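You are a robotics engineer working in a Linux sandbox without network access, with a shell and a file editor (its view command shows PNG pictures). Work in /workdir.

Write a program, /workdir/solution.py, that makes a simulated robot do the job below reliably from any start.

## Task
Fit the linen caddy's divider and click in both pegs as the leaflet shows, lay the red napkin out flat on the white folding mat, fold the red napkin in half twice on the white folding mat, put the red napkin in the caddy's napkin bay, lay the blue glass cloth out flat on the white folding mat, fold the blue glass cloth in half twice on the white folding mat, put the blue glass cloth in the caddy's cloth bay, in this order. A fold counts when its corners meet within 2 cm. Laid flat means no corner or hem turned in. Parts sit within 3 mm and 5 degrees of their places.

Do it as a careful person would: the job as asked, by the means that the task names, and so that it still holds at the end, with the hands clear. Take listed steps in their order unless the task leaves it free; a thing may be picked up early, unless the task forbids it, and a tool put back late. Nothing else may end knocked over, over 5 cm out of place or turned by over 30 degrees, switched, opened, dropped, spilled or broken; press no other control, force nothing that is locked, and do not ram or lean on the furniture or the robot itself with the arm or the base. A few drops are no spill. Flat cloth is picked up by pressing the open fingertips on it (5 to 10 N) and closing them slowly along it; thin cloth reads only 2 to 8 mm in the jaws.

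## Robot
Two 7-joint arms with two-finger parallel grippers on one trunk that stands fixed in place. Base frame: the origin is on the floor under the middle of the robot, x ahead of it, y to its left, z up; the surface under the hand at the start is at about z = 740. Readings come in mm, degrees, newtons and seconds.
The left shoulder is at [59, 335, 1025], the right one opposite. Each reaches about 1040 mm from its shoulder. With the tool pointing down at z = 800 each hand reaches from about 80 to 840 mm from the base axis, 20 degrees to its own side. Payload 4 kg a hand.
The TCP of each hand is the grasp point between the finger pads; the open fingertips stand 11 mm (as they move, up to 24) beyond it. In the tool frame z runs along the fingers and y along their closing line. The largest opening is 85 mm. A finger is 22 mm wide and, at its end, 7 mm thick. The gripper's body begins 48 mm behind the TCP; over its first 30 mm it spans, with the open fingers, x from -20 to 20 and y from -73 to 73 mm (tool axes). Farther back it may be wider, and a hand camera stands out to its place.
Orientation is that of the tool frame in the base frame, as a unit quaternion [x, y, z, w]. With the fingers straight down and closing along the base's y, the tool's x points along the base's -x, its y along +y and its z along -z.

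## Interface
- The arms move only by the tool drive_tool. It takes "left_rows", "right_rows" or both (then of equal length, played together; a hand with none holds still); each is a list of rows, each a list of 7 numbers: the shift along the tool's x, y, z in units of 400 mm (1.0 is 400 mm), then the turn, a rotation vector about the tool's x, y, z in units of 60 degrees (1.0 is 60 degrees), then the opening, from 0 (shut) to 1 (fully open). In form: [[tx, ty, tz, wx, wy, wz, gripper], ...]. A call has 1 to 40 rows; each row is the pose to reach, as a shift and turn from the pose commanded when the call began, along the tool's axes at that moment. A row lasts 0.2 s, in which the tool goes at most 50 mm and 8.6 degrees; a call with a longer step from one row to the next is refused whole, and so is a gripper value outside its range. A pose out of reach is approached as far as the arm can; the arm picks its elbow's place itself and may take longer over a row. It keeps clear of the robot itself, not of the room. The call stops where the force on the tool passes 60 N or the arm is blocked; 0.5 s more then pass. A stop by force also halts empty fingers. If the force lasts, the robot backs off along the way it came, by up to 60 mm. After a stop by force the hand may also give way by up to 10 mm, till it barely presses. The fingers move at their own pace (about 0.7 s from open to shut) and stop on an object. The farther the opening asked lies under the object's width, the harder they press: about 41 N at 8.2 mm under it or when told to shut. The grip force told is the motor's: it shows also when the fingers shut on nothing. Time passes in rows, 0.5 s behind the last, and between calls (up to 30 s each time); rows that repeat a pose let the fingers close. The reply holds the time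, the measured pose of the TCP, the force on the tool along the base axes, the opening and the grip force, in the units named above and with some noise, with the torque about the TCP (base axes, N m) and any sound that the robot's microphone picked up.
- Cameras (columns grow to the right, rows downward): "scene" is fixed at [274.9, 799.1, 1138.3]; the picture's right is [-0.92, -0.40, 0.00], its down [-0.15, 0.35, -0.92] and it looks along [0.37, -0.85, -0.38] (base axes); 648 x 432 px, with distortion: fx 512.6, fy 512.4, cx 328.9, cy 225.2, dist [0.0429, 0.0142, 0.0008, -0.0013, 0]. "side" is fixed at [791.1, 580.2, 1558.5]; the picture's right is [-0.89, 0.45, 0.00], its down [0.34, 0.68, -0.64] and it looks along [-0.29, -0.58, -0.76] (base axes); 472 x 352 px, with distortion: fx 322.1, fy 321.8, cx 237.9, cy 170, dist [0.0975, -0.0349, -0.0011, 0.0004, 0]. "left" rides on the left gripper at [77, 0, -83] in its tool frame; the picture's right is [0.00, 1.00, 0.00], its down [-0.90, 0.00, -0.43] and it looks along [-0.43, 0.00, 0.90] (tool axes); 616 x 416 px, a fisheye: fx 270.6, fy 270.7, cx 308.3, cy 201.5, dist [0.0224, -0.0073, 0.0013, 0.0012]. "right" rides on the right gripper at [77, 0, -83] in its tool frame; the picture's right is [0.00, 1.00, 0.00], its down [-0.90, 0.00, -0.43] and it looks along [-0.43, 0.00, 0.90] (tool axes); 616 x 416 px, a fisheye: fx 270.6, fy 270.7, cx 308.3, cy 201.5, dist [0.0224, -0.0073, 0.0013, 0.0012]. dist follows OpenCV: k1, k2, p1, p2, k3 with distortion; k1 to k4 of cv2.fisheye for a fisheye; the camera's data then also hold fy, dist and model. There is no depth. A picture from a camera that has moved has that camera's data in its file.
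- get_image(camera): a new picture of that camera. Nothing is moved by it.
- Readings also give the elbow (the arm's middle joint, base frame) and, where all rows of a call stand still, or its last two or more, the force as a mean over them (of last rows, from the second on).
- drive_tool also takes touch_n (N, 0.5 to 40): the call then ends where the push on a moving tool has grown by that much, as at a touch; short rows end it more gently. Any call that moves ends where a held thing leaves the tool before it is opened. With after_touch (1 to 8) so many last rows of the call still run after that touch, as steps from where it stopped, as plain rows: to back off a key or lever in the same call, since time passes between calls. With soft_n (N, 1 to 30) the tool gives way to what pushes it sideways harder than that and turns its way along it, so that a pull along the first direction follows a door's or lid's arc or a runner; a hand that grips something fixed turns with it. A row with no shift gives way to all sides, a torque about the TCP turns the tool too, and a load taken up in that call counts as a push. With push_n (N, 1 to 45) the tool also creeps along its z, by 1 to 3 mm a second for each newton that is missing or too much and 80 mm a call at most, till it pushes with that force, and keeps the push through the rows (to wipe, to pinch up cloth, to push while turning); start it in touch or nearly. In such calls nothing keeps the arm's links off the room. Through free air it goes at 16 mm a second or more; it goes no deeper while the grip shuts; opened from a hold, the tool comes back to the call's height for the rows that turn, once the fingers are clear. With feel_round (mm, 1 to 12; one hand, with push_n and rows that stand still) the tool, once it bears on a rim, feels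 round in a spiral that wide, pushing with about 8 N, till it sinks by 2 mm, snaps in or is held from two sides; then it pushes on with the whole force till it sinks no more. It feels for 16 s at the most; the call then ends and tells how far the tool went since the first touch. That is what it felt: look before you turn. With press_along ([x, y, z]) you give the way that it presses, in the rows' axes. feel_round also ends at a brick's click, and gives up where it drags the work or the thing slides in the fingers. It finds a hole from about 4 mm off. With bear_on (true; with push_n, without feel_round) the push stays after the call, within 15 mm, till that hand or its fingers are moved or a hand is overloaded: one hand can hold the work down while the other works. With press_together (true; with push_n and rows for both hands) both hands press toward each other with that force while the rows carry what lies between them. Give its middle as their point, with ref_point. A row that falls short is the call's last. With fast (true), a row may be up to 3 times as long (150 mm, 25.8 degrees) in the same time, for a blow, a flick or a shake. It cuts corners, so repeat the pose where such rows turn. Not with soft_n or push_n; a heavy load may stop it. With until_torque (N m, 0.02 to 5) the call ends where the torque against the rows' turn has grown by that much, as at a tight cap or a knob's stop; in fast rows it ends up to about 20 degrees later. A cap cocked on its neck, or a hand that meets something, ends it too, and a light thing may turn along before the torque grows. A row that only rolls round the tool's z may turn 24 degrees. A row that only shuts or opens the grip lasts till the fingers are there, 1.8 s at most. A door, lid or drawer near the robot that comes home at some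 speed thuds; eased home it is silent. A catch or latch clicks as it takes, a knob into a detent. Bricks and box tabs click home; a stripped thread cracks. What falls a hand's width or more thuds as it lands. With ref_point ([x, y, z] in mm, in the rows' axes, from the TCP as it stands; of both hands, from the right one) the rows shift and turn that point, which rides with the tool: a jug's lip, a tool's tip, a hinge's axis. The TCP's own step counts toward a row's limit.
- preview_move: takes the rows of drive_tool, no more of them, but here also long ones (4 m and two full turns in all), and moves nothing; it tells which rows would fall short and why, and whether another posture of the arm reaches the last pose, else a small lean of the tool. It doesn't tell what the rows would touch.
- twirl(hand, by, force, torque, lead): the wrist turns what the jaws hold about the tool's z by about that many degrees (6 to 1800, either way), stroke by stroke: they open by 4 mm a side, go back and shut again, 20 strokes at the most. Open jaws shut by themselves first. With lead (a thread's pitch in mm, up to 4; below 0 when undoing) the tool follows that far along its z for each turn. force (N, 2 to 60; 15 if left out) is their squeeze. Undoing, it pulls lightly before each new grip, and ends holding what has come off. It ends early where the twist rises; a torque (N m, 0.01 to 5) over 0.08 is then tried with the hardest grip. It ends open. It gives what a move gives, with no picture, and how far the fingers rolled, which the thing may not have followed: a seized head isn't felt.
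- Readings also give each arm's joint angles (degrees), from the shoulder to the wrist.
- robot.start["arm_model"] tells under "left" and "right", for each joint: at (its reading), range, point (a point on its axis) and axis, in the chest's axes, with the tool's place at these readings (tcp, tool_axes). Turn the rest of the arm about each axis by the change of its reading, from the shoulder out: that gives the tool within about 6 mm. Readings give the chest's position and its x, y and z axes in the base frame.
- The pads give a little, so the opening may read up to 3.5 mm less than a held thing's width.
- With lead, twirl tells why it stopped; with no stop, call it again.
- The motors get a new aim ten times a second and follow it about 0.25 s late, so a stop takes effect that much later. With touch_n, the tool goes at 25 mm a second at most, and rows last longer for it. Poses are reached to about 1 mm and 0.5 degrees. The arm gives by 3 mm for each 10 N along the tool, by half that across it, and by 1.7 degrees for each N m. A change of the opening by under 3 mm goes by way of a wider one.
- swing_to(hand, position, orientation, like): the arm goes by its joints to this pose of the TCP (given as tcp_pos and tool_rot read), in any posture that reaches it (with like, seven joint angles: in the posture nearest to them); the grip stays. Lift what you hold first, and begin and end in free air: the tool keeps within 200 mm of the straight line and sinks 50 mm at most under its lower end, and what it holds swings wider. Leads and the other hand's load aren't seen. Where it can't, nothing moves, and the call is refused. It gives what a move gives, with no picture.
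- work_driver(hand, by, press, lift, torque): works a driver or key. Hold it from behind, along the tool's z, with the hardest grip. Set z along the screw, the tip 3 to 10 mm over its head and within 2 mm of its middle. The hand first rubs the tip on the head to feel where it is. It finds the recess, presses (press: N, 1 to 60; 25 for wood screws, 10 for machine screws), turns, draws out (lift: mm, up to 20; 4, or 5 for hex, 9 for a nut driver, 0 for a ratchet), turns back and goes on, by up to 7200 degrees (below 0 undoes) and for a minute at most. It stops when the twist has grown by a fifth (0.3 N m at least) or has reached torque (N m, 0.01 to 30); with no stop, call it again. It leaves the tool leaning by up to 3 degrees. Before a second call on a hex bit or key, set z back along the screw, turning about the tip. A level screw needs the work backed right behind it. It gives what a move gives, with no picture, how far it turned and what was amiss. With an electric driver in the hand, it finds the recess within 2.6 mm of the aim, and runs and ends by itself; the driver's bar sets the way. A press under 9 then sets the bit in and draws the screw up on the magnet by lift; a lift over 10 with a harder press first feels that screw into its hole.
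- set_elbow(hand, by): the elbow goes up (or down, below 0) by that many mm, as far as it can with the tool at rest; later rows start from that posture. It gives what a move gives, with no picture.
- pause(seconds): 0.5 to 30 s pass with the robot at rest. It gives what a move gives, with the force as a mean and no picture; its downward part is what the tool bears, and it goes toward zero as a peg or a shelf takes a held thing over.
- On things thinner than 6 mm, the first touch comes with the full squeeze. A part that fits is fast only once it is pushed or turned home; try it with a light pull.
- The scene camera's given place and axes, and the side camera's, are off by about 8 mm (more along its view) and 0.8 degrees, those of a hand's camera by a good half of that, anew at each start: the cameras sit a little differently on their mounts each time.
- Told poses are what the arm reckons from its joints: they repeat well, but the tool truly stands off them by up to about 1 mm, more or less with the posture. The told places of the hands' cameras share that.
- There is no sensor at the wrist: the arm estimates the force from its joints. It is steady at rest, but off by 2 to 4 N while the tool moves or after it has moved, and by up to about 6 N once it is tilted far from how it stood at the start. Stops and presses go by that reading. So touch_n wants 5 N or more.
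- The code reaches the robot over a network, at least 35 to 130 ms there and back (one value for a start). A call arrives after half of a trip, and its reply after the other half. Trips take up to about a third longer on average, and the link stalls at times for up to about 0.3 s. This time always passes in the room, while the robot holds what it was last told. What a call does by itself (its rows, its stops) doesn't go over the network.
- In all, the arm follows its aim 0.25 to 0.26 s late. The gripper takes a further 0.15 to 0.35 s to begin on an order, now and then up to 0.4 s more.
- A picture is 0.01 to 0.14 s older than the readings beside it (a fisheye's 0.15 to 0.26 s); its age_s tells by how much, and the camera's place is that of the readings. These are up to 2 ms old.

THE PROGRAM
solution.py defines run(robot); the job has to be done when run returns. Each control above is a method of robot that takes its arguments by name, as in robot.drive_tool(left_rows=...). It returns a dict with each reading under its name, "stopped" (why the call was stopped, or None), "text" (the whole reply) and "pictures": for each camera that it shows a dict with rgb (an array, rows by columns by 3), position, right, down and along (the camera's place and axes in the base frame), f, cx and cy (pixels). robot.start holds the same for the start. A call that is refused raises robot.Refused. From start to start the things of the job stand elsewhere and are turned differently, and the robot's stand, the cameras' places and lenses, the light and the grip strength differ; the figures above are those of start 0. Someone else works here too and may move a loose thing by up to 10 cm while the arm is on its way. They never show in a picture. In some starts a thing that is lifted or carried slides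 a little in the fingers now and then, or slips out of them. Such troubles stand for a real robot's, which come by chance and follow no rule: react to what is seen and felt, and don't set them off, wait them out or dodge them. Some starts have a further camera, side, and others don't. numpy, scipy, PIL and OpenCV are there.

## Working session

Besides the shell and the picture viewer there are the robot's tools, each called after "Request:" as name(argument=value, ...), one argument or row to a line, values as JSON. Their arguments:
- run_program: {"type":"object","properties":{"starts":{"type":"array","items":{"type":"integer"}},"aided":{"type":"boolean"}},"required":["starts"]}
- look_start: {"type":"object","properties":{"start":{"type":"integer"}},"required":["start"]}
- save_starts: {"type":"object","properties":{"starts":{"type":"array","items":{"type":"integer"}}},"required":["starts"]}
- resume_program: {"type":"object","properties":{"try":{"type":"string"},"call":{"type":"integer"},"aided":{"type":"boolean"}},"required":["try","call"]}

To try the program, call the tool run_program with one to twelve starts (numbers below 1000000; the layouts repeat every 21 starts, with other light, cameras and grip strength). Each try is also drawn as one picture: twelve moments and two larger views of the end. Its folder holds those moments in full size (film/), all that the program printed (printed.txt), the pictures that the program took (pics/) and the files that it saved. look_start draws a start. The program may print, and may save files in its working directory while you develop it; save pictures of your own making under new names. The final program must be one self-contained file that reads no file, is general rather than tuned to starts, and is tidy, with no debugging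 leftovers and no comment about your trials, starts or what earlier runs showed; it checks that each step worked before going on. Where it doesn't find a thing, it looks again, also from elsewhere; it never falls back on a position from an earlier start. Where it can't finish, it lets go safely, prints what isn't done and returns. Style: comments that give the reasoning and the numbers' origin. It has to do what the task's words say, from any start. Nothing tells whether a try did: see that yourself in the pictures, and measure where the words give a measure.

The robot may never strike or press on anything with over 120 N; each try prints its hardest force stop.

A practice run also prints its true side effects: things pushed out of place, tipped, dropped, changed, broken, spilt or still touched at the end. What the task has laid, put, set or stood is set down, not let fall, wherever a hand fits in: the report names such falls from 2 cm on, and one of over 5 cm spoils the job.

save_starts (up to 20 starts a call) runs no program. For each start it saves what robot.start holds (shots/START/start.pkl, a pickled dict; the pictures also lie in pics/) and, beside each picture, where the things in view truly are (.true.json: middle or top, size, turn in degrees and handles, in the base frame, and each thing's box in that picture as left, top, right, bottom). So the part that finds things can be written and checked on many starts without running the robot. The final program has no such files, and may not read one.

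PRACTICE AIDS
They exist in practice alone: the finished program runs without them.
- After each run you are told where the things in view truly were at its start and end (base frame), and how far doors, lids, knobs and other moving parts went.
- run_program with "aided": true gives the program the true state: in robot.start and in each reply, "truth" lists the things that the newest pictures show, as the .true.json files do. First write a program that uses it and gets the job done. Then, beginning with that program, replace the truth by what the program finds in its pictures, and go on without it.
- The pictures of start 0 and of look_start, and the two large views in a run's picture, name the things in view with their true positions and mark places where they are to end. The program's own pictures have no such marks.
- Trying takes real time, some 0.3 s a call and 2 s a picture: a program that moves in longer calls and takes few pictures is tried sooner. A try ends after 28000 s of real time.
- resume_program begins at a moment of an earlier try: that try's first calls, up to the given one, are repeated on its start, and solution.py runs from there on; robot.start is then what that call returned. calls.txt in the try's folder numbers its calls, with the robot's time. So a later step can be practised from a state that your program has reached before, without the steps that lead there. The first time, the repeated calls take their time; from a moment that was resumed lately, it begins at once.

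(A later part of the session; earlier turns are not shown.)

```bash
cd /workdir && cat src/80_cloth.py src/85_fold.py
```

```text
# ---------------------------------------------------------------- laying flat

SIDE = {'left': 1, 'right': -1}


def lifting_course(bench, grips, hand):
    """From two pinches straight up, then round and over until the cloth hangs across the mat."""
    tips = {h: anchor(grip) - 4 * grip.inward for h, grip in grips.items()}
    line, middle, grip = tips['left'] - tips['right'], (tips['left'] + tips['right']) / 2, grips[hand]
    swing, square = wrap(bearing(bench.mat_axes[:, 1]) - bearing(line)), unit(np.cross(line, UP))
    # The closing line turns the short way until it is square to the line between the hands.
    ahead, first = 1 if square @ grip.inward > 0 else -1, pinch_station(bench, grip)
    return [first._replace(way=ahead * first.way, pitch=ahead * first.pitch),
            Station([at(tips[hand], MAT_TOP + 90)], ahead * grip.inward, 0, 0.19)] + [
        Station([at(middle + moved * (bench.mat - middle) + SIDE[hand] * turn(UP, swung * swing) @ line / 2, MAT_TOP + rise)],
                turn(UP, swung * swing) @ square, 0, 0.1, 0, 28 * SIDE[hand])
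        for moved, swung, rise in ((0.3, 0, 200), (0.7, 0.2, 290), (1, 0.6, 320), (1, 1, 320))]


def laying_course(bench, hand, span, hang, ahead, aside, beyond):
    """Lay the hanging cloth down away from the robot, dragging it, until the hands are `ahead` of the mat's middle.

    With `beyond` its hem is first let down past the table's edge, 197 mm before the mat's middle.
    Drawn up over that edge and over the mat's, the trailing tips can't get under the cloth."""
    x, side = bench.mat_axes[:, 0], SIDE[hand]
    if beyond:
        path = (-185, hang + 32), (-222, hang + 15), (-222, hang - 50), (-150, hang - 70), (ahead - 160, 140), (ahead - 85, 60)
    else:
        path = (ahead - hang - 40, hang + 30), (ahead - hang - 22, hang - 5), (ahead - hang + 45, hang - 50), (ahead - 110, 100)
    y = aside + side * span / 2
    # A corner is let go along its diagonal and well pitched, else its tip keeps standing up.
    return [Station([bench.on_mat(along, y, MAT_TOP + rise)], x, 12, 0.1, 0, 28 * side) for along, rise in path] + [
        Station([bench.on_mat(ahead - 45, y, MAT_TOP + 30)], turn(UP, 30 * side) @ x, 20, 0.2),
        release_station(bench.on_mat(ahead, y, MAT_TOP + 4), turn(UP, 45 * side) @ x, 20, wipe=10)]


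def turns_over(grips):
    """Whether the side that is now on top will lie underneath."""
    line = grips['left'].edge - grips['right'].edge
    return sum(np.cross(grip.inward, line)[2] for grip in grips.values()) > 0


def pair_plans(bench, grips):
    """The ways to share two grips between the hands, as (cost, grips, poses)."""
    for one, other in (grips, grips[::-1]):
        line, taken = one.edge - other.edge, {'left': one, 'right': other}
        # The arms don't cross: the left hand is the left one, or at the cloth's left side the far one.
        if unit(line) @ bench.mat_axes[:, 1] > (-0.4 if unit(line) @ bench.mat_axes[:, 0] > 0 else 0.35):
            cost, poses = plan(bench, {h: lifting_course(bench, taken, h) + laying_course(
                bench, h, min(length(line) + 10, 285), 280, 135, 0, False) for h in HANDS})
            yield cost, taken, poses


def stretch(bench, longest):
    """Move the hands apart until the cloth between them is taut. Returns their span."""
    bot, across, zero = bench.bot, bench.mat_axes[:, 1], None
    while True:
        span = length(bot.tips('left') - bot.tips('right')) + 10
        bot.go({h: [(bot.place(h) + SIDE[h] * 5 * across, None, None)] for h in HANDS})
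        pull = (bot.force('right') - bot.force('left')) @ across / 2
        # The force reading shifts by a few newtons whenever the arms start to move, so the first step sets its zero.
        zero = pull if zero is None else zero
        print(' %.0f:%.1f' % (span, pull - zero), end='')  #DEV
        if not all(bot.holding(h) for h in HANDS):
            raise Setback('the cloth slid from the fingers')
        if pull - zero > 3 or span > longest:
            return span - 1.2 * (pull - zero) - 2


def spread(bench, grips, poses, size, odds):
    """Lift the cloth by two pinches, pull it taut between them and lay it out on the mat."""
    bot, x = bench.bot, bench.mat_axes[:, 0]
    pinch(bench, grips, poses)
    # A clean tip reads 2.4 mm at the most and takes 6 mm from the span; a kinked one takes more.
    held = sum(np.interp(bot.opening(h), (2.2, 3), (6, 16)) for h in HANDS)
    odds = {h: odds[h] if bot.opening(h) < 4.5 else min(odds[h], 0.5) for h in HANDS}
    bot.go({h: poses[h][1:6] for h in HANDS}, step=45, rest=1)
    bot.raise_elbows(HANDS)
    span = stretch(bench, length(size))
    cloth_probe(bench, 'hanging span %.0f' % span)  #DEV
    misses = np.abs(span + held - size)
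    # The left hand stays 150 mm from the mat's middle at most, which leaves room beside the caddy.
    if misses.min() < 28:
        hang = size[1 - misses.argmin()] - held / 2
        ahead, aside = (hang - held / 2) / 2, min(5, 152 - (span + held) / 2)
    elif span > size.max():
        hang, ahead, aside = 230, 90, 135 - span / 2
    else:
        # The hem below the likelier corner comes to lie near the mat's middle.
        hang, ahead, aside = size.max(), 130, min((odds['right'] - odds['left']) * span / 3, 115 - span / 2)
    for beyond in (True, False)[int(misses.min() >= 28 or not P['beyond']):]:
        courses = {h: laying_course(bench, h, span, hang, ahead, aside, beyond) for h in HANDS}
        cost, poses = plan(bench, courses, {h: (facing_of(bot.axes(h), x),) for h in HANDS}, {h: 0 for h in HANDS})
        print('  lay: held %.0f' % held, misses, 'beyond', beyond, 'cost %.0f' % cost, 'flip', turns_over(grips))  #DEV
        if cost < 300 and bot.reaches(poses):
            break
    else:
        raise Setback('the arms would not reach')
    bot.go({h: poses[h][:1 + beyond] for h in HANDS}, step=35, rest=3)
    bot.go({h: poses[h][1 + beyond:] for h in HANDS}, step=30)
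    heads = [(bot.tips(h), 0.95 if misses.min() < 12 else odds[h]) for h in HANDS]
    cloth_probe(bench, 'down ' + in_jaws(bench, HANDS))  #DEV
    release(bench, {h: course[-1].way for h, course in courses.items()}, wipe=10)
    return heads, x


def corner_odds(outline, trail):
    """The outline's vertices with the chance that each is a corner of the cloth.

    A crease meets a hem at 90 degrees or more, so a sharper vertex is a corner unless a pinch made
    it. What trails last behind the hands hung lowest, and that is always a corner."""
    vertices, odds = outline.vertices(), []
    for vertex in vertices:
        chance = np.interp(vertex.angle, (95, 115, 150), (0.8, 0.3, 0.05))
        if trail is not None:
            heads, way = trail
            if vertex.point @ way < (outline.rim @ way).min() + 12:
                chance = max(chance, np.interp(vertex.angle, (110, 150), (0.95, 0.5)))
            for head, was in heads:
                if length((vertex.point - head)[:2]) < 45:
                    chance = was * np.interp(vertex.angle, (115, 150), (1, 0.5))
        odds.append(chance)
    return vertices, odds


def promising_pairs(outline, size, trail):
    """Pairs of vertices for the two hands, as (promise, vertices, their odds of being corners)."""
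    pairs = []
    for (a, p), (b, q) in itertools.combinations(zip(*corner_odds(outline, trail)), 2):
        apart = length(a.point - b.point)
        if apart < 105:
            continue
        match = np.interp(min(np.abs(apart + 4 - size)), (14, 35), (1, 0))
        straight = min(outline.waviness(a.index, b.index), outline.waviness(b.index, a.index)) < 16
        # Two neighbouring corners end the search. A corner and a point of its hem bring a neighbour to light.
        neighbours = 0 if apart > size.max() + 20 else 0.35 + 0.4 * match + 0.25 * match * straight
        ending = max(p * q, 0.5 * match * max(p, q)) * neighbours
        opening = max(p, q) * (0.2 + 0.2 * straight + 0.1 * min(apart / 200, 1)) * (apart < size.max() + 20)
        # Taking the same two points again would change little.
        again = trail is not None and all(any(length((v.point - head)[:2]) < 50 for head, _ in trail[0]) for v in (a, b))
        pairs.append(((ending + (1 - ending) * opening) * (0.25 if again else 1), (a, b), (p, q)))
    return pairs


def vertex_grip(bench, vertex, chance, veer):
    """A fold springs out of the narrow pinch that suits a corner."""
    width = np.interp(chance, (0.5, 0.8, 0.9), (52, 42, P['tipW']))
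    return edge_grip(bench, vertex.point, turn(UP, veer) @ vertex.inward, width, 9, width * np.radians(3))


def drag_by_an_edge(bench, outline, trail, missed):
    """Drag the cloth over the mat by its likeliest corner."""
    options = []
    for vertex, chance in zip(*corner_odds(outline, trail)):
        for hand, veer in itertools.product(HANDS, (0, -30, 30)):
            grip = vertex_grip(bench, vertex, chance, veer)
            cost, poses = plan(bench, {hand: [pinch_station(bench, grip)]})
            cost += 0.1 * abs(veer) + 25 * (hand == 'left') + 40 * (1 - chance)
            options.append((cost + 30 * sum(length(vertex.point - point) < 25 for point in missed), {hand: grip}, poses, chance))
    _, grips, poses, chance = first_in_reach(bench, options)
    mark(bench, 'drag', list(grips.values()), [chance])  #DEV
    missed += [grip.edge for grip in grips.values()]
    pinch(bench, grips, poses)
    head, way = drag(bench, *grips)
    return [(head, chance)], way


def sides(outline, corners):
    """Like promising_pairs(), for a cloth that lies nearly flat."""
    vertices = []
    for corner in corners:
        inward = unit(corners.mean(0) - corner)
        near = outline.rim[length(np.cross(outline.rim - corner, inward)) < 11]
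        vertices.append(Vertex(0, corner + ((near - corner) @ inward).min() * inward, inward, 90))
    return [(0.9, (vertices[k - 1], vertices[k]), (0.95, 0.95)) for k in range(4)]


def spread_once(bench, outline, size, pairs, trail, missed):
    """The most promising move that the arms can make. Returns where the hands let go, and their way.

    `missed` lists the points where a move has failed since the cloth last changed."""
    best = -np.inf, None
    pairs = [(promise * 0.6 ** sum(length(v.point - point) < 25 for v in pair for point in missed), pair, odds)
             for promise, pair, odds in pairs if length((outline.middle - bench.mat)[:2]) < 200]
    for promise, pair, odds in sorted(pairs, key=lambda pair: -pair[0])[:6]:
        for veers in [(0, 0)] + list(itertools.product((25, -25), repeat=2)):
            if promise - 0.1 * any(veers) <= max(best[0], 0.12):
                break
            grips = [vertex_grip(bench, *choice) for choice in zip(pair, odds, veers)]
            for cost, taken, poses in pair_plans(bench, grips):
                # A pinch turns a tip under. Only if the cloth is turned over does it come to the top, to be smoothed out.
                merit = promise * (1 if turns_over(taken) else 1 - 0.4 * promise ** 2) - 0.1 * any(veers) - max(cost - 45, 0) / 200
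                if cost < 130 and merit > best[0]:
                    best = merit, (taken, poses, size, dict(zip(HANDS, odds if taken['left'] is grips[0] else odds[::-1])))
                    best_cost = cost  #DEV
    if best[1] is None:
        return drag_by_an_edge(bench, outline, trail, missed)
    mark(bench, 'pair %.2f cost %.0f' % (best[0], best_cost), list(best[1][0].values()), list(best[1][3].values()))  #DEV
    missed += [grip.edge for grip in best[1][0].values()]
    if not hover(bench, *best[1][:2]):
        raise Setback('the arms would not reach')
    return spread(bench, *best[1])


def flatness(outline, size):
    """None unless the cloth lies open; else its corners, how far short of each it ends, and whether its hems lie well."""
    if outline.area < 0.85 * size.prod():
        return None
    corners, gaps = outline.corners()
    ends = [outline.nearest(corner) for corner in corners]
    waves = max(outline.waviness(ends[k - 1], ends[k]) for k in range(4))
    sides = length(corners - np.roll(corners, 1, 0))
    short = min((np.tile(wanted, 2) - sides for wanted in (size, size[::-1])), key=lambda short: np.abs(short).sum()).max()
    print('  flat? gaps', gaps, 'waves %.0f short %.0f area %.2f' % (waves, short, outline.area / size.prod()))  #DEV
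    if gaps.max() > 45 or waves > 35 or short > 45:
        return None
    # A hem that is turned in takes 20 mm or more from the outline, and a blunt corner some of that too.
    return corners, gaps, max(waves - 4, short) < 16 + max(gaps.max() - 10, 0) and outline.area > 0.955 * size.prod()


def lay_flat(bench, colour, around):
    """Returns the flat cloth's outline."""
    size, trail, missed, smoothed = CLOTH_SIDES[colour], None, [], 0
    for _ in range(ROUNDS):
        outline = see_cloth(bench, colour, around)
        around = outline.middle
        corners, gaps, even = flatness(outline, size) or (None, None, False)
        defects(bench, corners, gaps)  #DEV
        # A tip that stands upright falls 9 mm short of its corner, one that is turned in 12 mm or more.
        if smoothed and even and gaps.max() < 9 and np.all(np.abs((corners - bench.mat) @ bench.mat_axes)[:, :2] < MAT_HALF + 10):
            return outline
        if smoothed and bench.bot.state['time_s'] > P['until'] and corners is not None: return outline  #DEV
        if bench.bot.state['time_s'] > P['until'] + 60: break  #DEV
        try:
            if corners is not None and (smoothed == 0 or smoothed < 3 and gaps.max() > 8):
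                outward = unit(corners - corners.mean(0))
                smooth(bench, [(corner - max(62, 2 * gap + 10) * way, way) for corner, way, gap in zip(corners, outward, gaps) if gap > 8 or not smoothed])
                smoothed += 1
            else:
                pairs = promising_pairs(outline, size, trail) if corners is None else sides(outline, corners)
                trail = spread_once(bench, outline, size, pairs, trail, missed)
                around, missed, smoothed = bench.mat, [], 0
        except Setback as trouble:
            print('Laying out the %s cloth: %s.' % (colour, trouble))
            if any(bench.bot.tips(h)[2] > CADDY_RIM + 30 and bench.bot.asked[h] == 0 for h in HANDS):
                trail, missed, around = None, [], bench.mat
            put_down(bench)
    raise Setback("the %s cloth won't lie flat" % colour)


# ---------------------------------------------------------------- folding

HEM = 21.0  # so much of a pinched hem stands upright in the jaws


def hem_grip(bench, outline, corner, beside, along, width, drop):
    """A pinch on the edge between two corners, `along` mm from the first."""
    way = unit(beside - corner)
    inward = np.cross(UP, way) * np.sign(np.cross(UP, way) @ (outline.middle - corner))
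    offsets = outline.rim - corner - along * way
    # The outer finger has to clear whatever sticks out most across its width.
    near = (length(np.cross(offsets, inward)) < 12) & (length(offsets) < 40)
    edge = corner + along * way + min(offsets[near] @ inward, default=0) * inward
    grips = [edge_grip(bench, edge, inward, width - spare, 10 - spare, drop) for spare in (0, 2, 4)]
    return next((grip for grip in grips if grip.sweep == grip.width), grips[0])


def folding_course(bench, grip, moved, goals, level):
    """Carry a pinch over to its mirror image, in which the edge `moved` lies on the edge `goals`.

    Both edges are pairs of corners, and it is the first ones that have to meet."""
    old, new = unit(moved[1] - moved[0]), unit(goals[1] - goals[0])
    mirror = np.outer(new, old) + np.outer(np.cross(new, UP), np.cross(UP, old))
    start, way = at(anchor(grip), MAT_TOP), -mirror @ grip.inward
    end = at(goals[0] + mirror @ (grip.edge + (HEM + P['short']) * grip.inward - moved[0]), MAT_TOP + level)
    swing = wrap(bearing(way) - bearing(grip.inward))
    # The arc stays a tenth inside the half circle about the crease, so the lower half isn't lifted.
    arc = [Station([start + (end - start) * s + np.sin(np.pi * s) ** 0.8 * 0.45 * length(end - start) * UP],
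                   turn(UP, s * swing) @ grip.inward, -3, 0.29) for s in np.arange(1, 8) / 8]
    return [pinch_station(bench, grip)] + arc + [Station([end, end + 24 * way], way, -3, 0.6, 14)]


def end_of(corners, way, first):
    """The two corners that lie farthest along a way; of these the one farthest along `first` leads."""
    return sorted(sorted(corners, key=lambda corner: corner @ way)[2:], key=lambda corner: -corner @ first)


def halved(outline, way):
    """The outline that a fold along this way should leave."""
    moved, goals = (end_of(outline.corners()[0], sign * way, np.cross(UP, way)) for sign in (-1, 1))
    ring = goals + [(goals[k] + moved[k]) / 2 for k in (1, 0)]
    return Outline(np.concatenate([np.linspace(ring[k - 1], ring[k], 100, endpoint=False) for k in range(4)]), True)


def fold_options(bench, outline, way, opened=None):
    """The ways to share a fold between the hands, as (cost, grips, poses, courses, way).

    For the second fold, `opened` points from the first crease to the open side."""
    first, second = np.cross(UP, way) if opened is None else opened, opened is not None
    moved, goals = (end_of(outline.corners()[0], sign * way, first) for sign in (-1, 1))
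    grips = [hem_grip(bench, outline, *moved[::order], *values) for order, values in zip((1, -1), P['second'] if second else [P['first']] * 2)]
    if second:
        # The hands are too wide to stand upright this close. Beside the crease, one layer brings the other along.
        grips[1] = grips[1]._replace(care=0.01)
    courses = [folding_course(bench, grip, moved[::order], goals[::order], P['level2'] if second else P['level1']) for grip, order in zip(grips, (1, -1))]
    options = []
    for hands in itertools.permutations(HANDS):
        taken, own = dict(zip(hands, grips)), dict(zip(hands, courses))
        if (taken['left'].edge - taken['right'].edge)[1] > -60:
            cost, poses = plan(bench, own, facing_away(taken) if second else None)
            # A fold needs the whole sweep, to catch every layer and to keep the cloth in its place.
            options.append((cost + 30 * sum(grip.sweep < grip.width for grip in grips), taken, poses, own, way))
    return options


def packet_grips(bench, outline, first, second):
    """The pinches that would hold a packet's four corners together; these lie toward both `first` and `second`."""
    corners = outline.corners()[0]
    if P['stow'] == 'diag':  #DEV
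        corner = outline.rim[np.argmax(outline.rim @ (first + second))]  #DEV
        return [edge_grip(bench, corner, unit(outline.middle - corner), P['stowW'], 10, P['stowdrop'])]  #DEV
    return [hem_grip(bench, outline, *end_of(corners, one, other), P['stowalong'], P['stowW'], P['stowdrop']) for one, other in ((first, second), (second, first))]


def second_folds(bench, outline, opened):
    """The options for a strip, each with the cost of taking up its packet afterwards."""
    options = []
    for way in (sign * np.cross(UP, opened) for sign in (1, -1)):
        later = min(plan(bench, {'left': [pinch_station(bench, grip)]})[0] for grip in packet_grips(bench, halved(outline, way), opened, way))
        options += [(cost + later, *rest) for cost, *rest in fold_options(bench, outline, way, opened)]
    return options


def first_folds(bench, outline):
    """The options for a flat cloth, each with a share of the cost of what follows it."""
    options = []
    for way in (*bench.mat_axes.T[:2], *-bench.mat_axes.T[:2]):
        later = min(option[0] for option in second_folds(bench, halved(outline, way), way))
        options += [(cost + later, *rest) for cost, *rest in fold_options(bench, outline, way)]
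    return options


def fold(bench, options):
    """Carry out the cheapest option of fold_options(). Returns its way."""
    bot = bench.bot
    print('  fold options', [(np.round(o[0]).item(), ''.join(h[0] for h in o[1]), round(bearing(o[4]))) for o in sorted(options, key=lambda o: o[0])[:4]])  #DEV
    _, grips, poses, courses, way = first_in_reach(bench, options)
    mark(bench, 'fold', list(grips.values()), [g.sweep for g in grips.values()])  #DEV
    layers(bench, grips, way)  #DEV
    pinch(bench, grips, poses)
    jaw_pictures(bench, list(grips)[:1], 'fold')  #DEV
    bot.go({h: poses[h][1:] for h in grips}, step=25, rest=1)
    print('  over pitch %s lean %s' % ([round(np.degrees(np.arcsin(-bot.axes(h)[:, 2] @ courses[h][-1].way))) for h in grips], [round(lean_of(bot.axes(h))) for h in grips]), in_jaws(bench, grips))  #DEV
    lay_hem(bench, {h: course[-1].way for h, course in courses.items()})
    return way


def stow(bench, colour, outline, first, second):
    """Take the packet by its four corners, which keeps them together, and draw it over a wall into its bay."""
    bot, caddy, options = bench.bot, bench.caddy, []
    for grip, quarter in itertools.product(packet_grips(bench, outline, first, second), range(4)):
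        offset = at(grip.edge + HEM * grip.inward - outline.middle, 0)
        outward = unit(offset)
        hang = length(outline.rim - anchor(grip)).max() + 10
        closing = heading(bearing(caddy.x) + 90 * quarter + 45 * (P['stow'] == 'diag'))
        swing = wrap(bearing(closing) - bearing(grip.inward))
        way = turn(UP, swing) @ outward
        # The packet goes toward the wall behind it, which leaves the fingers room to turn the hems down.
        end = caddy.bay(colour) + turn(UP, swing) @ offset + 10 * closing
        course = [Station([end - back * way + rise * UP], closing, 0, 0.2) for back, rise in (
            (hang - 5, hang + 65), (hang - 10, hang + 10), (hang - 60, hang - 40), (70, 75), (25, 30))]
        course.append(Station([end + P['level2'] * UP, end + P['level2'] * UP - 15 * closing], closing, 8, 0.5, 14))
        lift = [pinch_station(bench, grip)] + [Station([at(anchor(grip) - back * outward, MAT_TOP + rise)], grip.inward, 0, 0.2)
                                               for back, rise in ((20, 80), (90, hang + 75))]
        lift.append(Station([(lift[-1].tips[0] + course[0].tips[0]) / 2], turn(UP, swing / 2) @ grip.inward, 0, 0.1))
        cost, poses = plan(bench, {'left': lift + course})
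        # Behind the bay there should be plain walls, not the divider or a peg.
        cost += 15 * max(0, -way @ caddy.y) + 15 * max(0, way @ unit(caddy.bay(colour) - caddy.middle)) + 0.03 * abs(swing)
        options.append((cost + 30 * (grip.sweep < grip.width), {'left': grip}, poses, -closing))
    print('  stow options', [(np.round(o[0]).item(), round(bearing(o[1]['left'].inward)), round(bearing(o[3]))) for o in sorted(options, key=lambda o: o[0])[:4]])  #DEV
    _, grips, poses, way = first_in_reach(bench, options)
    mark(bench, 'stow', list(grips.values()), [g.sweep for g in grips.values()])  #DEV
    pinch(bench, grips, poses)
    jaw_pictures(bench, ['left'], 'stow')  #DEV
    bot.go({'left': poses['left'][1:5]}, step=25, rest=2)
    print('  above', in_jaws(bench, grips), bot.opening('left'))  #DEV
    bot.go({'left': poses['left'][5:]}, step=18, rest=1)
    print('  down', in_jaws(bench, grips))  #DEV
    lay_hem(bench, {'left': way})


def do_cloth(bench, colour, outline=None):
    bench.colour = colour  #DEV
    outline = outline or lay_flat(bench, colour, bench.on_mat(0, -350))
    checkpoint(bench, 'flat')  #DEV
    first = fold(bench, first_folds(bench, outline))
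    outline = see_cloth(bench, colour, bench.mat)
    report(bench, 'ONCE', outline)  #DEV
    if P['fsmooth']:
        corners = outline.corners()[0]
        ends = end_of(corners, first, np.cross(UP, first))
        ways = [unit(unit(a - b) + first) for a, b in (ends, ends[::-1])]
        smooth(bench, [(corner - 62 * way, way) for corner, way in zip(ends, ways)], 3)
        outline = see_cloth(bench, colour, bench.mat)
        report(bench, 'ONCE', outline)  #DEV
    for k, corner in enumerate(end_of(outline.corners()[0], first, np.cross(UP, first))): close_up(bench, corner, 'once%d' % k)  #DEV
    second = fold(bench, second_folds(bench, outline, first))
    outline = see_cloth(bench, colour, outline.middle)
    report(bench, 'TWICE', outline)  #DEV
    if P['fsmooth']:
        way = unit(first + second)
        smooth(bench, [(end_of(outline.corners()[0], second, first)[0] - 62 * way, way)], 5)
        outline = see_cloth(bench, colour, outline.middle)
        report(bench, 'TWICE', outline)  #DEV
    close_up(bench, end_of(outline.corners()[0], second, first)[0], 'twice')  #DEV
    stow(bench, colour, outline, first, second)
    outline = see_cloth(bench, colour, bench.caddy.bay(colour))
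    report(bench, 'STOWED', outline)  #DEV
```

```bash
cd /workdir && cat dev/e50.py dev/devhead.py dev/mk.sh
```

```text
def tuck(point, way, width=54):
    return Grip(at(point, MAT_TOP) - width / 2 * way, way, width, 0, width / 2, 0, 0.02)
def let_go(bench, hands, opening=20):
    bot = bench.bot
    bot.drive({h: [(bot.place(h) - back * bot.axes(h)[:, 2], bot.axes(h), opening) for back in (0, 0.3, 0, 0.3, 4, 12, 24, 40)] for h in hands})
def held(tips, camera, pitch_way=None, pitch=0, lean=0, opening=None):
    axes = tool(bearing(camera), lean)
    if pitch: axes = turn(np.cross(UP, pitch_way), pitch) @ axes
    return tips - TIP * axes[:, 2], axes, opening
def unshear(bench, outline):
    bot = bench.bot; corners = outline.corners()[0]
    d = [length(corners[k] - corners[k + 2]) for k in (0, 1)]; k = int(np.argmin(d)); print('diagonals', np.round(d)); P['pull'] = 8 + 0.55 * abs(d[0] - d[1])
    if abs(d[0] - d[1]) < 9: return
    a, b = sorted((corners[k], corners[k + 2]), key=lambda c: -c[1]); out = {'left': unit(a - b), 'right': unit(b - a)}
    pins = {'left': a - 65 * out['left'], 'right': b - 65 * out['right']}
    cost, poses = plan(bench, {h: [Station([at(pins[h] + s * out[h], MAT_TOP + 1.5) for s in (0, 30)], out[h], 0, 4, 8, 0, 0.03)] for h in HANDS}); print('cost', cost)
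    bot.travel({h: (poses[h][0][0] + 30 * UP, poses[h][0][1], 8) for h in HANDS}, level=830)
    bot.go({h: [(poses[h][0][0] + 4 * UP, None, None)] for h in HANDS}, step=25, rest=1)
    bot.drive({h: [(poses[h][0][0] + (4 - 0.3 * (k % 2)) * UP + s * out[h], poses[h][0][1], 8) for k, s in enumerate(np.r_[0, 0, 0, np.linspace(0, P['pull'], 8), P['pull']])] for h in HANDS}, push_n=P['pullF'])
    cs(bench, 'pulled'); print([bot.force(h) for h in HANDS])
    bot.go({h: [(bot.place(h) + 30 * UP, None, None)] for h in HANDS}, step=25); cs(bench, 'unsheared')
def u_fold(bench, colour, outline):
    bot = bench.bot; x, y = bench.mat_axes.T[:2]; corners = outline.corners()[0]
    back, front = (end_of(corners, s * x, y) for s in (-1, 1))
    mids = [(a + b) / 2 for a, b in zip(back, front)]; line = unit(mids[0] - mids[1]); way = np.cross(line, UP)
    half = (length(front[0] - back[0]) + length(front[1] - back[1])) / 4 + 4; L = length(mids[0] - mids[1]) + 8; c = np.mean(mids, 0); q = L / 2 - P['hold']; hang = half - 22
    top = lambda z, a=0, b=0: bench.on_mat(a, b, MAT_TOP + z)
    for inset in [P['pre']] * bool(P['pre']) + [P['hold']]:
        grips = {h: tuck(c + SIDE[h] * (L / 2 - inset) * line, way, 54 if inset == (P['pre'] or P['hold']) else P['W2']) for h in HANDS}
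        cost, poses = plan(bench, {h: [pinch_station(bench, g)] for h, g in grips.items()}, facing_away(grips)); print('cost', cost)
        if inset == (P['pre'] or P['hold']):
            hover(bench, grips, poses); mark(bench, 'fold', list(grips.values()), [0]); pinch(bench, grips, poses)
        else:
            bot.go({h: [(poses[h][0][0] + z * UP, poses[h][0][1], P['W2']) for z in (45, 20, P['z2'])] for h in HANDS}, step=20, rest=1); cs(bench, 'astride')
            bot.drive({h: [(*bot.pose(h)[:2], P['W2'] * s) for s in (0.5, 0)] for h in HANDS}); print([bot.opening(h) for h in HANDS])
        cs(bench, 'pinched')
        if inset != P['hold']:
            bot.go({h: [(poses[h][0][0] + 4 * UP, None, None)] for h in HANDS}); let_go(bench, HANDS, 16); cs(bench, 'creased'); SNAP and snap(bench, 'creased', ('scene',))
    lean = {h: lean_of(bot.axes(h)) for h in HANDS}
    straight = lambda z, a, b=0, pitch=0: {h: held(top(z, a, b + SIDE[h] * q), SIDE[h] * y, x, pitch, lean[h] + P['lean1']) for h in HANDS}
    def play(path, step, rest): bot.go({h: [p[h] for p in path] for h in HANDS}, step=step, rest=rest)
    X0, Y0, end, g, pitch = -10, -140, 30, P['g'], 30
    a0 = (c - bench.mat) @ x; b0 = (c - bench.mat) @ y
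    play([straight(60, a0, b0), straight(hang + 15, a0, b0)], 30, 1)
    if P['lay1']:
        play([straight(hang + 15, -115), straight(hang - 3, -90), straight(hang - 30, -45), straight(45, 8), straight(10, 53)], 25, 2); cs(bench, 'once')
        play([straight(70, 35), straight(hang + 15, 0, -20)], 30, 0)
    play([straight(hang + 25, X0, -40)], 30, 2); cs(bench, 'hanging'); SNAP and snap(bench, 'hang', ('scene',))
    def U(phi, centre):
        cph, sph = np.cos(np.radians(phi)), np.sin(np.radians(phi))
        return {h: held(centre + SIDE[h] * (q * cph * (1 - 0.08 * sph) + g / 2 * sph) * y, SIDE[h] * y * cph + x * sph, -x * cph + SIDE[h] * y * sph, pitch * np.clip((phi - 30) / 45, 0, 1), lean[h] * (1 - phi / 90) + P['lean1'] + (P['lean2'] - P['lean1']) * phi / 90) for h in HANDS}
    path = [U(phi, top(hang + 25, X0, -40 + (Y0 + 40) * phi / 90)) for phi in range(10, 91, 10)]
    print(bot.reaches({h: [p[h] for p in path] for h in HANDS}))
    play(path, 20, 4); cs(bench, 'U'); SNAP and snap(bench, 'U')
    br = P['brush']
    play([U(90, top(z, X0 + br * s, b)) for z, b, s in ((hang + 20, Y0, 1), (hang - 3, Y0 + 30, 0.6), (hang - 25, Y0 + 85, 0.1), (50, end - 45, 0), (10, end, 0))], 20, 2); cs(bench, 'down'); SNAP and snap(bench, 'down', ('scene',))
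    front = bot.tips('left'); first = HANDS if not P['adv'] else ['left']
    bot.drive({h: [(bot.place(h) - back * bot.axes(h)[:, 2] + SIDE[h] * min(2.5 + back / 2, 5) * y, bot.axes(h), min(11 + back, 18)) for back in (0, 0.3, 4, 10, 18, 30, 55)] for h in first}); cs(bench, 'one free')
    tips = at(front + (P['adv'] - g) * y, MAT_TOP + P['zr'])
    if P['adv']:
        bot.go({'left': [(bot.place('left') + 80 * y + 90 * UP, None, None), (top(230, -30, 330), tool(0, 10), None)]})
        bot.go({'right': [held(tips + 6 * UP - 0.6 * P['adv'] * y, x, y, (P['pitchr'] - 30) / 2, P['lean2']), held(tips, x, y, P['pitchr'], P['lean2'])]}, step=15, rest=1)
        let_go(bench, ['right'], 14)
    cs(bench, 'TWICE')
    outline = see_cloth(bench, colour, bench.mat)
    bot.travel({'right': bot.parked('right')}); SNAP and snap(bench, 'twice', ('scene',))
    return front, hang, outline
def stow(bench, colour, tips, hang, outline):
    bot = bench.bot; x, y = bench.mat_axes.T[:2]; caddy = bench.caddy; opening = P['W3']
    near = outline.rim[np.abs((outline.rim - tips) @ x) < 11]; edge = ((near - tips) @ y).max(); print('edge ahead of front tuck', round(edge))
    outer = at(tips + (edge + P['out3']) * y, MAT_TOP + P['z3']); pitch = np.degrees(np.arcsin(P['drop3'] / opening))
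    p, r, _ = held(outer - opening / 2 * y + (P['drop3'] / 2 + 1) * UP, x, y, pitch)
    bot.travel({'left': (p - 50 * r[:, 2], r, opening)}, rest=1)
    if SNAP: cv2.imwrite('snap%02d_over_left.png' % len(_n), bot.picture('left')['rgb'][..., ::-1]); _n.append(0)
    bot.go({'left': [(p, r, opening)]}, step=15, rest=1); f = bot.force('left')
    if P['pin3']:
        shares = np.r_[0, 0, np.linspace(0, 1, 10), 1]
        bot.drive({'left': [(p - P['pin3'] * opening * s * y + 0.3 * (k % 2) * x, r, opening * (1 - s)) for k, s in enumerate(shares)]}, push_n=8)
    else:
        bot.drive({'left': [(p - P['drop3'] / 2 * s * UP + s * P['rise3'] * UP, r, opening * (1 - s)) for s in (0.2, 0.4, 0.6, 0.8, 1, 1)]})
    print('F', f, bot.force('left'), 'tips', (bot.tips('left') - at(tips, MAT_TOP)).round()); cs(bench, 'regripped %.1f' % bot.opening('left'))
    start = bot.tips('left'); bay = caddy.bay(colour) + (75 - P['hold']) * caddy.x; br = P['brush2']
    pose = lambda along, z, pitch, aside=0: held(at(bay + along * caddy.y + aside * caddy.x, CADDY_FLOOR + z), caddy.x, caddy.y, pitch, P['lean3'])
    far = next(a for a in range(60, 0, -2) if clearance(*pose(a, P['z4'], P['pitch4'])[:2], 18, bench.obstacles()) > 3); print('far', far)
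    bot.go({'left': [held(at(start - 12 * y, MAT_TOP + 70), x, y, 25), held(at(start - 45 * y, MAT_TOP + hang + 30), x, y, 25)]}, step=25, rest=1)
    bot.go({'left': [pose(-150, hang + 30, 15, br)]}, step=30, rest=4); cs(bench, 'hanging'); SNAP and snap(bench, 'hang_stow', ('scene',))
    bot.go({'left': [pose(-110, hang + 8, 15, br), pose(-40, hang - 15, 15, br / 3), pose(10, 65, 15), pose(far, 35, P['pitch4']), pose(far, P['z4'], P['pitch4'])]}, step=20, rest=2); cs(bench, 'down')
    let_go(bench, ['left'], 18); cs(bench, 'free')
    outline = see_cloth(bench, colour, caddy.bay(colour)); cs(bench, 'STOWED'); SNAP and snap(bench, 'stowed', ('scene',))
    L = caddy.local(outline.rim) - caddy.local(caddy.bay(colour)); print('in bay', L.min(0)[:2].round(), L.max(0)[:2].round())
def rest_of(bench, colour, outline):
    stow(bench, colour, *u_fold(bench, colour, outline))
SNAP = True
P.update(pull=18, pullF=10, hold=62, pre=24, W2=36, z2=5, lean1=0, lean2=0, lean3=0, lay1=False, g=20, brush=25, W3=56, z3=15, look=True)
P.update(lay1=True, adv=16, zr=14, pitchr=15, W3=36, z3=13, y3=4, pitch3=15, brush2=0, z4=13, pitch4=12)
def setup(robot):
    bench=Bench(robot); bench.survey()
    allt={x['name']:x for x in list(robot.start['truth'])+list(bench.bot.state['truth'])}
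    t=allt.get('parts holder') or allt['caddy divider']; c=np.array(t['centre']); a=heading(t['yaw'])
    if t['name']!='parts holder': c=c-[17,0,0]
    bench.holder=[(c-75*a,c+75*a,35,HOLDER_TOP),(c+[17,0,0]-94*a,c+[17,0,0]+94*a,12,804)]
    MASKS.extend(np.array(x['centre']) for n,x in allt.items() if 'peg' in n)
    return bench
def run(robot):
    bench = setup(robot); k = START() // 21
    colour = 'blue' if k % 2 else 'red'; bench.colour = colour
    if colour == 'blue': P['drag_x'] = 90
    V = (dict(adv=0, W3=62, out3=5, z3=3, drop3=10, pin3=0, rise3=8), dict(adv=16, pitchr=15, W3=50, out3=6, z3=3, drop3=5, pin3=0.4), dict(adv=8, pitchr=0, W3=52, out3=5, z3=2, drop3=9, pin3=0, rise3=5))[k % 3]
    P.update(V); P.update(hold=(62, 68, 56)[k // 3 % 3 if k % 4 else 0], brush=(25, 0)[k // 6 % 2]); un = k // 2 % 2
    print(colour, 'V', k % 3, 'hold', P['hold'], 'brush', P['brush'], 'unshear', un)
    try:
        outline = lay_flat(bench, colour, bench.on_mat(0, -350)); checkpoint(bench, 'flat'); cs(bench, 'FLAT')
        if un: unshear(bench, outline); outline = see_cloth(bench, colour, bench.mat)
        rest_of(bench, colour, outline)
    except Setback as e: print('SETBACK', e)

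# ---- dev helpers
import time, os, sys, json, pickle
np.set_printoptions(precision=1, suppress=True, linewidth=200)
def show(b,h,tag=''):
    s=b.state; print(tag,h,'t',s['time_s'],'p',s[h+'_tcp_pos'],'F',s[h+'_contact_force'],'o',s[h+'_opening'],'gf',s[h+'_grasp_force'],'q',np.round(s[h+'_joint angles']).astype(int).tolist(), ('STOP '+s['stopped'][:90]) if s['stopped'] else '')
def truth(b,name):
    for t in b.state.get('truth',[]):
        if t['name']==name: return t
def T(b,N,tag=''):
    t=truth(b,N); print(tag,'t=%.1f'%b.state['time_s'],t and (np.array(t['own_corners']).astype(int).tolist(),t['lies_open'],t['top_z']))
def loadpic(f):
    c={k:(np.array(v) if isinstance(v,list) else v) for k,v in json.load(open(f.replace('.png','.json'))).items()}
    c['rgb']=cv2.imread(f)[...,::-1].copy(); return c
def ortho(c,x0,x1,y0,y1,z,res=1.0):
    xs=np.arange(x1,x0,-res); ys=np.arange(y1,y0,-res); X,Y=np.meshgrid(xs,ys,indexing='ij')
    uv=project(c,np.stack([X,Y,np.full_like(X,z)],-1)).astype(np.float32)
    return cv2.remap(c['rgb'],uv[...,0],uv[...,1],cv2.INTER_CUBIC)
_logf=None
def log(*a):
    global _logf
    if _logf is None: _logf=open('log.txt','w')
    _logf.write(' '.join(str(x) for x in a)+'\n'); _logf.flush()
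_print=print
print=log
def tool_of(c):
    F=camera_axes(c); M=np.array([[0,1,0],[-.9,0,-.43],[-.43,0,.9]]).T; M/=np.linalg.norm(M,axis=0); R=F@np.linalg.inv(M); return c['position']-R@[77,0,-83],R
def loadhand(f,err=None,g=85):
    c=loadpic(f); p,R=tool_of(c)
    if err is not None: c=remounted(c,err)
    c['free']=free_pixels(c,p,R,g); return c
_mounts={}
def tool_at(c,s,h):
    if (s,h) not in _mounts:
        st=pickle.load(open('/workdir/shots/%d/start.pkl'%s,'rb')); c0=st['pictures'][h]; R=Rotation.from_quat(st[h+'_tool_rot']).as_matrix()
        _mounts[s,h]=(R.T@(np.array(c0['position'])-st[h+'_tcp_pos']),R.T@camera_axes(c0),st[h+'_opening'])
    t,M,g=_mounts[s,h]; R=Rotation.from_matrix(camera_axes(c)@np.linalg.inv(M)).as_matrix(); return c['position']-R@t,R,g
def probe(bench,what,tag=''):
    b=bench.bot
    if 'truth' not in b.state: return
    n={'red':'red marker peg','blue':'blue marker peg','divider':'caddy divider'}[what]
    b.picture('scene'); t=truth(b,n); c=truth(b,'linen caddy')
    print('   TRUTH',tag,what,t and (t['centre'],t['yaw'],t['tilt']),'caddy',c and (c['centre'][:2],c['yaw']))
def log(*a,end='\n'):
    global _logf
    if _logf is None: _logf=open('log.txt','w')
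    _logf.write(' '.join(str(x) for x in a)+end); _logf.flush()
print=log
_NAMES={'red':'red napkin','blue':'blue glass cloth'}
_n=[0]; _last={}
def cloth_truth(bench):
    t=truth(bench.bot,_NAMES[bench.colour]) if 'truth' in bench.bot.state else None
    return t
def spreads(c):
    d=lambda i,j:int(np.linalg.norm(c[i]-c[j]))
    return [d(0,1),d(1,2),d(2,3),d(3,0),d(0,2),d(1,3)]
def cloth_probe(bench,tag):
    t=cloth_truth(bench)
    if t:
        c=np.array(t['own_corners']); print('  TRUTH',tag,'t=%.0f'%bench.bot.state['time_s'],(c-at(bench.mat,742)).astype(int).tolist(),'open',t['lies_open'],'top',int(t['top_z'])-742,'d',spreads(c))
def sketch(bench,colour,cam,outline,target):
    _n[0]+=1; bench.colour=colour
    v=TopView(cam,target,260,744,1.0); im=np.ascontiguousarray(v.rgb[::-1,::-1,::-1])
    px=lambda p:(int(round(519-(p[1]-v.origin[1]))),int(round(519-(p[0]-v.origin[0]))))
    t=cloth_truth(bench)
    if outline is not None:
        for p in outline.rim[::3]: cv2.circle(im,px(p),0,(0,255,0),-1)
    if t:
        for k,p in enumerate(t['own_corners']): cv2.circle(im,px(p),4,(0,255,255),1); cv2.putText(im,'%d:%d'%(k,p[2]-742),(px(p)[0]+5,px(p)[1]),0,0.5,(0,0,0),1)
    cv2.putText(im,'%d t%.0f %s'%(_n[0],bench.bot.state['time_s'],t and t['lies_open']),(5,25),0,0.8,(255,0,255),2)
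    _last.update(im=im,px=px,name='look%02d.jpg'%_n[0]); cv2.imwrite(_last['name'],im)
    pickle.dump(dict(colour=colour,rim=outline and outline.rim,truth=t,mat=bench.mat,cam={k:x for k,x in cam.items() if k not in ('red','blue','white','grey','light')},tint=bench.eyes.tint[cam['hand']],target=target),open('look%02d.pkl'%_n[0],'wb'))
    print('LOOK',_n[0],colour,outline and 'area %.2f box %s whole %s'%(outline.area/CLOTH_SIDES[colour].prod(),length(outline.box-np.roll(outline.box,1,0))[:2],outline.whole)); cloth_probe(bench,'')
def mark(bench,tag,grips,odds):
    t=cloth_truth(bench); near=[]
    for g in grips:
        cv2.arrowedLine(_last['im'],_last['px'](g.edge-g.outside*g.inward),_last['px'](g.edge+(g.width-g.outside)*g.inward),(255,0,255),2)
        if t: d=length((np.array(t['own_corners'])-g.edge)[:,:2]); o=np.array(t['own_corners'])[d.argmin()]-g.edge; near.append(('c%d'%d.argmin(),int(o@g.inward),int(o@np.cross(UP,g.inward)),'z%d'%(o[2]+g.edge[2]-742)))
    cv2.putText(_last['im'],tag,(5,510),0,0.7,(255,0,255),2); cv2.imwrite(_last['name'],_last['im'])
    print(' MOVE',tag,np.round(odds,2).tolist(),near)
def checkpoint(bench,tag):
    api=bench.bot.api; ov=bench.overview; al=bench.eyes.album; st=bench.bot.state
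    bench.bot.api=None; bench.overview=[]; bench.eyes.album={h:[None]*8 for h in HANDS}; bench.bot.state={k:v for k,v in st.items() if k!='pictures'}
    d={k:v for k,v in bench.__dict__.items() if k not in ('bot','eyes','caddy')}
    pickle.dump(dict(empty=bench.bot.empty,bench=d,caddy=bench.caddy.__dict__,error=bench.eyes.error,tint=bench.eyes.tint,arm_model=st['arm_model']),open('bench.pkl','wb'))
    bench.bot.api=api; bench.overview=ov; bench.eyes.album=al; bench.bot.state=st
    print('CHECKPOINT',tag,'t',st['time_s'],'real %.0f'%(time.time()-_t0),'cpu %.0f'%time.process_time())
_t0=time.time()
def restored(robot,folder):
    d=pickle.load(open('/workdir/runs/%s/bench.pkl'%folder,'rb')); robot.start.setdefault('arm_model',d['arm_model']); robot.start.setdefault('pictures',{})
    bench=Bench(robot); bench.__dict__.update(d['bench']); bench.caddy=Caddy.__new__(Caddy); bench.caddy.__dict__.update(d['caddy'])
    bench.bot.empty=d.get('empty',bench.bot.empty); bench.eyes.error,bench.eyes.tint=d['error'],d['tint']; bench.eyes.album={h:[None]*8 for h in HANDS}
    return bench
def own(bench): return np.array(cloth_truth(bench)['own_corners'])
def joints(bench,tag=''): print('   q',tag,{h[0]:np.round(bench.bot.state[h+'_joint angles']).astype(int).tolist() for h in HANDS})
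def in_jaws(bench,hands):
    t=cloth_truth(bench); out=''
    if t:
        for h in hands:
            d=(np.array(t['own_corners'])-bench.bot.tips(h))@bench.bot.axes(h); o=np.argsort(length(d))
            for k in [o[0]]+[j for j in o[1:] if length(d[j])<45]: out+=' %s:c%d%s'%(h[0],k,(d[k]*[1,1,-1]).round().astype(int).tolist())
    return out
def START():
    import re
    m=re.search(r'start(\d+)',os.getcwd()); return int(m.group(1)) if m else -1
P=dict(short=2,drag_x=-30,until=260,tipW=32,wider=9,press=12,stow='spine',spineW=46,iron=1.5,ironF=8,beyond=True,first=(50,38,2.2),second=[(50,42,4)],level1=8,level2=12,fsmooth=True)
def defects(bench,corners,gaps):
    t=cloth_truth(bench)
    if t is None or corners is None: return
    out=''
    for k,c in enumerate(np.array(t['own_corners'])):
        j=length((corners-c)[:,:2]).argmin(); u=unit(corners.mean(0)-corners[j]); d=c-corners[j]; m=corners[j]-bench.mat
        out+=' c%d%s%s(in %.0f side %.0f z %.0f gap %.0f)'%(k,'NF'[int(m[0]>0)],'RL'[int(m[1]>0)],d@u,d@np.cross(UP,u),c[2]-742,gaps[j])
    print('  DEFECTS',out,'d',spreads(np.array(t['own_corners']))[:4],'open',t['lies_open'])
def jaw_pictures(bench,hands,tag):
    if 'truth' not in bench.bot.state: return
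    for h in hands:
        cam=bench.eyes.look(h); _n.append(0); b=bench.bot
        d=(own(bench)-b.tips(h))@b.axes(h)*[1,1,-1]
        pickle.dump(dict(cam={k:x for k,x in cam.items() if k not in ('red','blue','white','grey','light')},tint=bench.eyes.tint[h],colour=bench.colour,d=d,o=b.opening(h),tag=tag),open('jaw%02d.pkl'%len(_n),'wb'))
def close_up(bench,point,tag):
    if 'truth' not in bench.bot.state: return
    h='left' if point[1]>bench.mat[1] else 'right'
    try:
        bench.alone(h); cam=bench.eyes.view(h,point,190)
    except Setback: return
    pickle.dump(dict(cam={k:x for k,x in cam.items() if k not in ('red','blue','white','grey','light')},tint=bench.eyes.tint[h],colour=bench.colour,corners=own(bench),point=point),open('close_%s.pkl'%tag,'wb'))
ROUNDS=14
MASKS=[]
def report(bench,tag,outline):
    t=cloth_truth(bench); c,g=outline.corners(); out='%s t=%.0f sides %s'%(tag,bench.bot.state['time_s'],length(c-np.roll(c,1,0)).round().astype(int).tolist())
    if t:
        T=np.array(t['own_corners']); D=length((T[:,None]-T)[...,:2]); Z=(T[:,2]-742).astype(int).tolist()
        if tag=='ONCE':
            pr=min(([(0,1),(3,2)],[(0,3),(1,2)]),key=lambda pr:sum(D[p] for p in pr)); out+=' ERR %s'%[(p,(T[p[1]]-T[p[0]]).round().astype(int).tolist()) for p in pr]
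        else: out+=' SPREAD xy %.0f 3d %.0f %s'%(D.max(),length(T[:,None]-T).max(),(T-T.mean(0))[:,:2].round().astype(int).tolist())
        out+=' z %s top %d'%(Z,t['top_z']-742)
    if tag=='STOWED': L=bench.caddy.local(outline.rim)-bench.caddy.local(bench.caddy.bay(bench.colour)); out+=' in bay %s %s'%(L.min(0)[:2].round(),L.max(0)[:2].round())
    print(out); checkpoint(bench,tag)
P.update(short=2,first=(20,40,2.2),second=[(20,41,3.6),(22,42,3.6)],level1=5,level2=9,stow='hem',stowW=42,stowalong=22,stowdrop=4.5)
_L={}
def layers(bench,grips,way):
    """note which corners a fold moves"""
    t=cloth_truth(bench)
    if not t: return
    c=own(bench); order=np.argsort(c@way)
    if t['lies_open']>0.7:
        _L.clear(); _L['first']=way; _L['pairs']={}
        for h,g in grips.items():
            top=min(order[:2],key=lambda k:length(c[k]-g.edge)); side=np.cross(UP,way); side=side*np.sign(side@(c[top]-c.mean(0)))
            _L['pairs'][h]=(top,max(order[2:],key=lambda k:c[k]@side),side)
    elif 'pairs' in _L:
        _L['second']=way; a,b=sorted(_L['pairs'].values(),key=lambda p:-p[2]@way); _L['stack']=[a[1],a[0],b[0],b[1]]
def report(bench,tag,outline):
    t=cloth_truth(bench); c,g=outline.corners(); out='%s t=%.0f sides %s'%(tag,bench.bot.state['time_s'],length(c-np.roll(c,1,0)).round().astype(int).tolist())
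    if t and 'pairs' in _L:
        T=np.array(t['own_corners']); D=length((T[:,None]-T)[...,:2]); Z=(T[:,2]-742).astype(int)
        if tag=='ONCE':
            for h,(a,b,side) in sorted(_L['pairs'].items()): d=T[a]-T[b]; out+=' %s(ahead %.0f in %.0f z %d/%d)'%(h[0],d@_L['first'],-d@side,Z[a],Z[b])
        elif 'stack' in _L:
            S=_L['stack']; out+=' SPREAD xy %.0f 3d %.0f'%(D.max(),length(T[:,None]-T).max())
            ax=np.array([_L['second'],_L['first']]) if tag=='TWICE' else np.eye(3)[:2]
            out+=' L2-4 %s z %s'%(((T[S[1:]]-T[S[0]])@ax.T).round().astype(int).tolist(),Z[S].tolist())
        out+=' top %d'%(t['top_z']-742)
    if tag=='STOWED': L=bench.caddy.local(outline.rim)-bench.caddy.local(bench.caddy.bay(bench.colour)); out+=' in bay %s %s'%(L.min(0)[:2].round(),L.max(0)[:2].round())
    print(out); checkpoint(bench,tag)
def cs(bench, tag):
    if not cloth_truth(bench): return
    T = own(bench) - at(bench.mat, 742); print(' ', tag, 't%.0f' % bench.bot.state['time_s'], T.round().astype(int).tolist(), 'top', int(cloth_truth(bench)['top_z'] - 742), 'd', spreads(T), 'open', cloth_truth(bench)['lies_open'])
def snap(bench, tag, cams=('scene', 'side')):
    for c in cams:
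        try: cv2.imwrite('snap%02d_%s_%s.png' % (len(_n), tag, c), bench.bot.picture(c)['rgb'][..., ::-1])
        except Exception as e: pass
    _n.append(0)
#!/bin/bash
# mk.sh experiment.py -> solution.py (library + dev helpers + experiment); also dev/lib.py
cd /workdir
cat src/[1-8]*.py dev/devhead.py > dev/lib.py
[ -n "$1" ] && cat dev/lib.py "$1" > solution.py && python3 -m py_compile solution.py
exit 0
```

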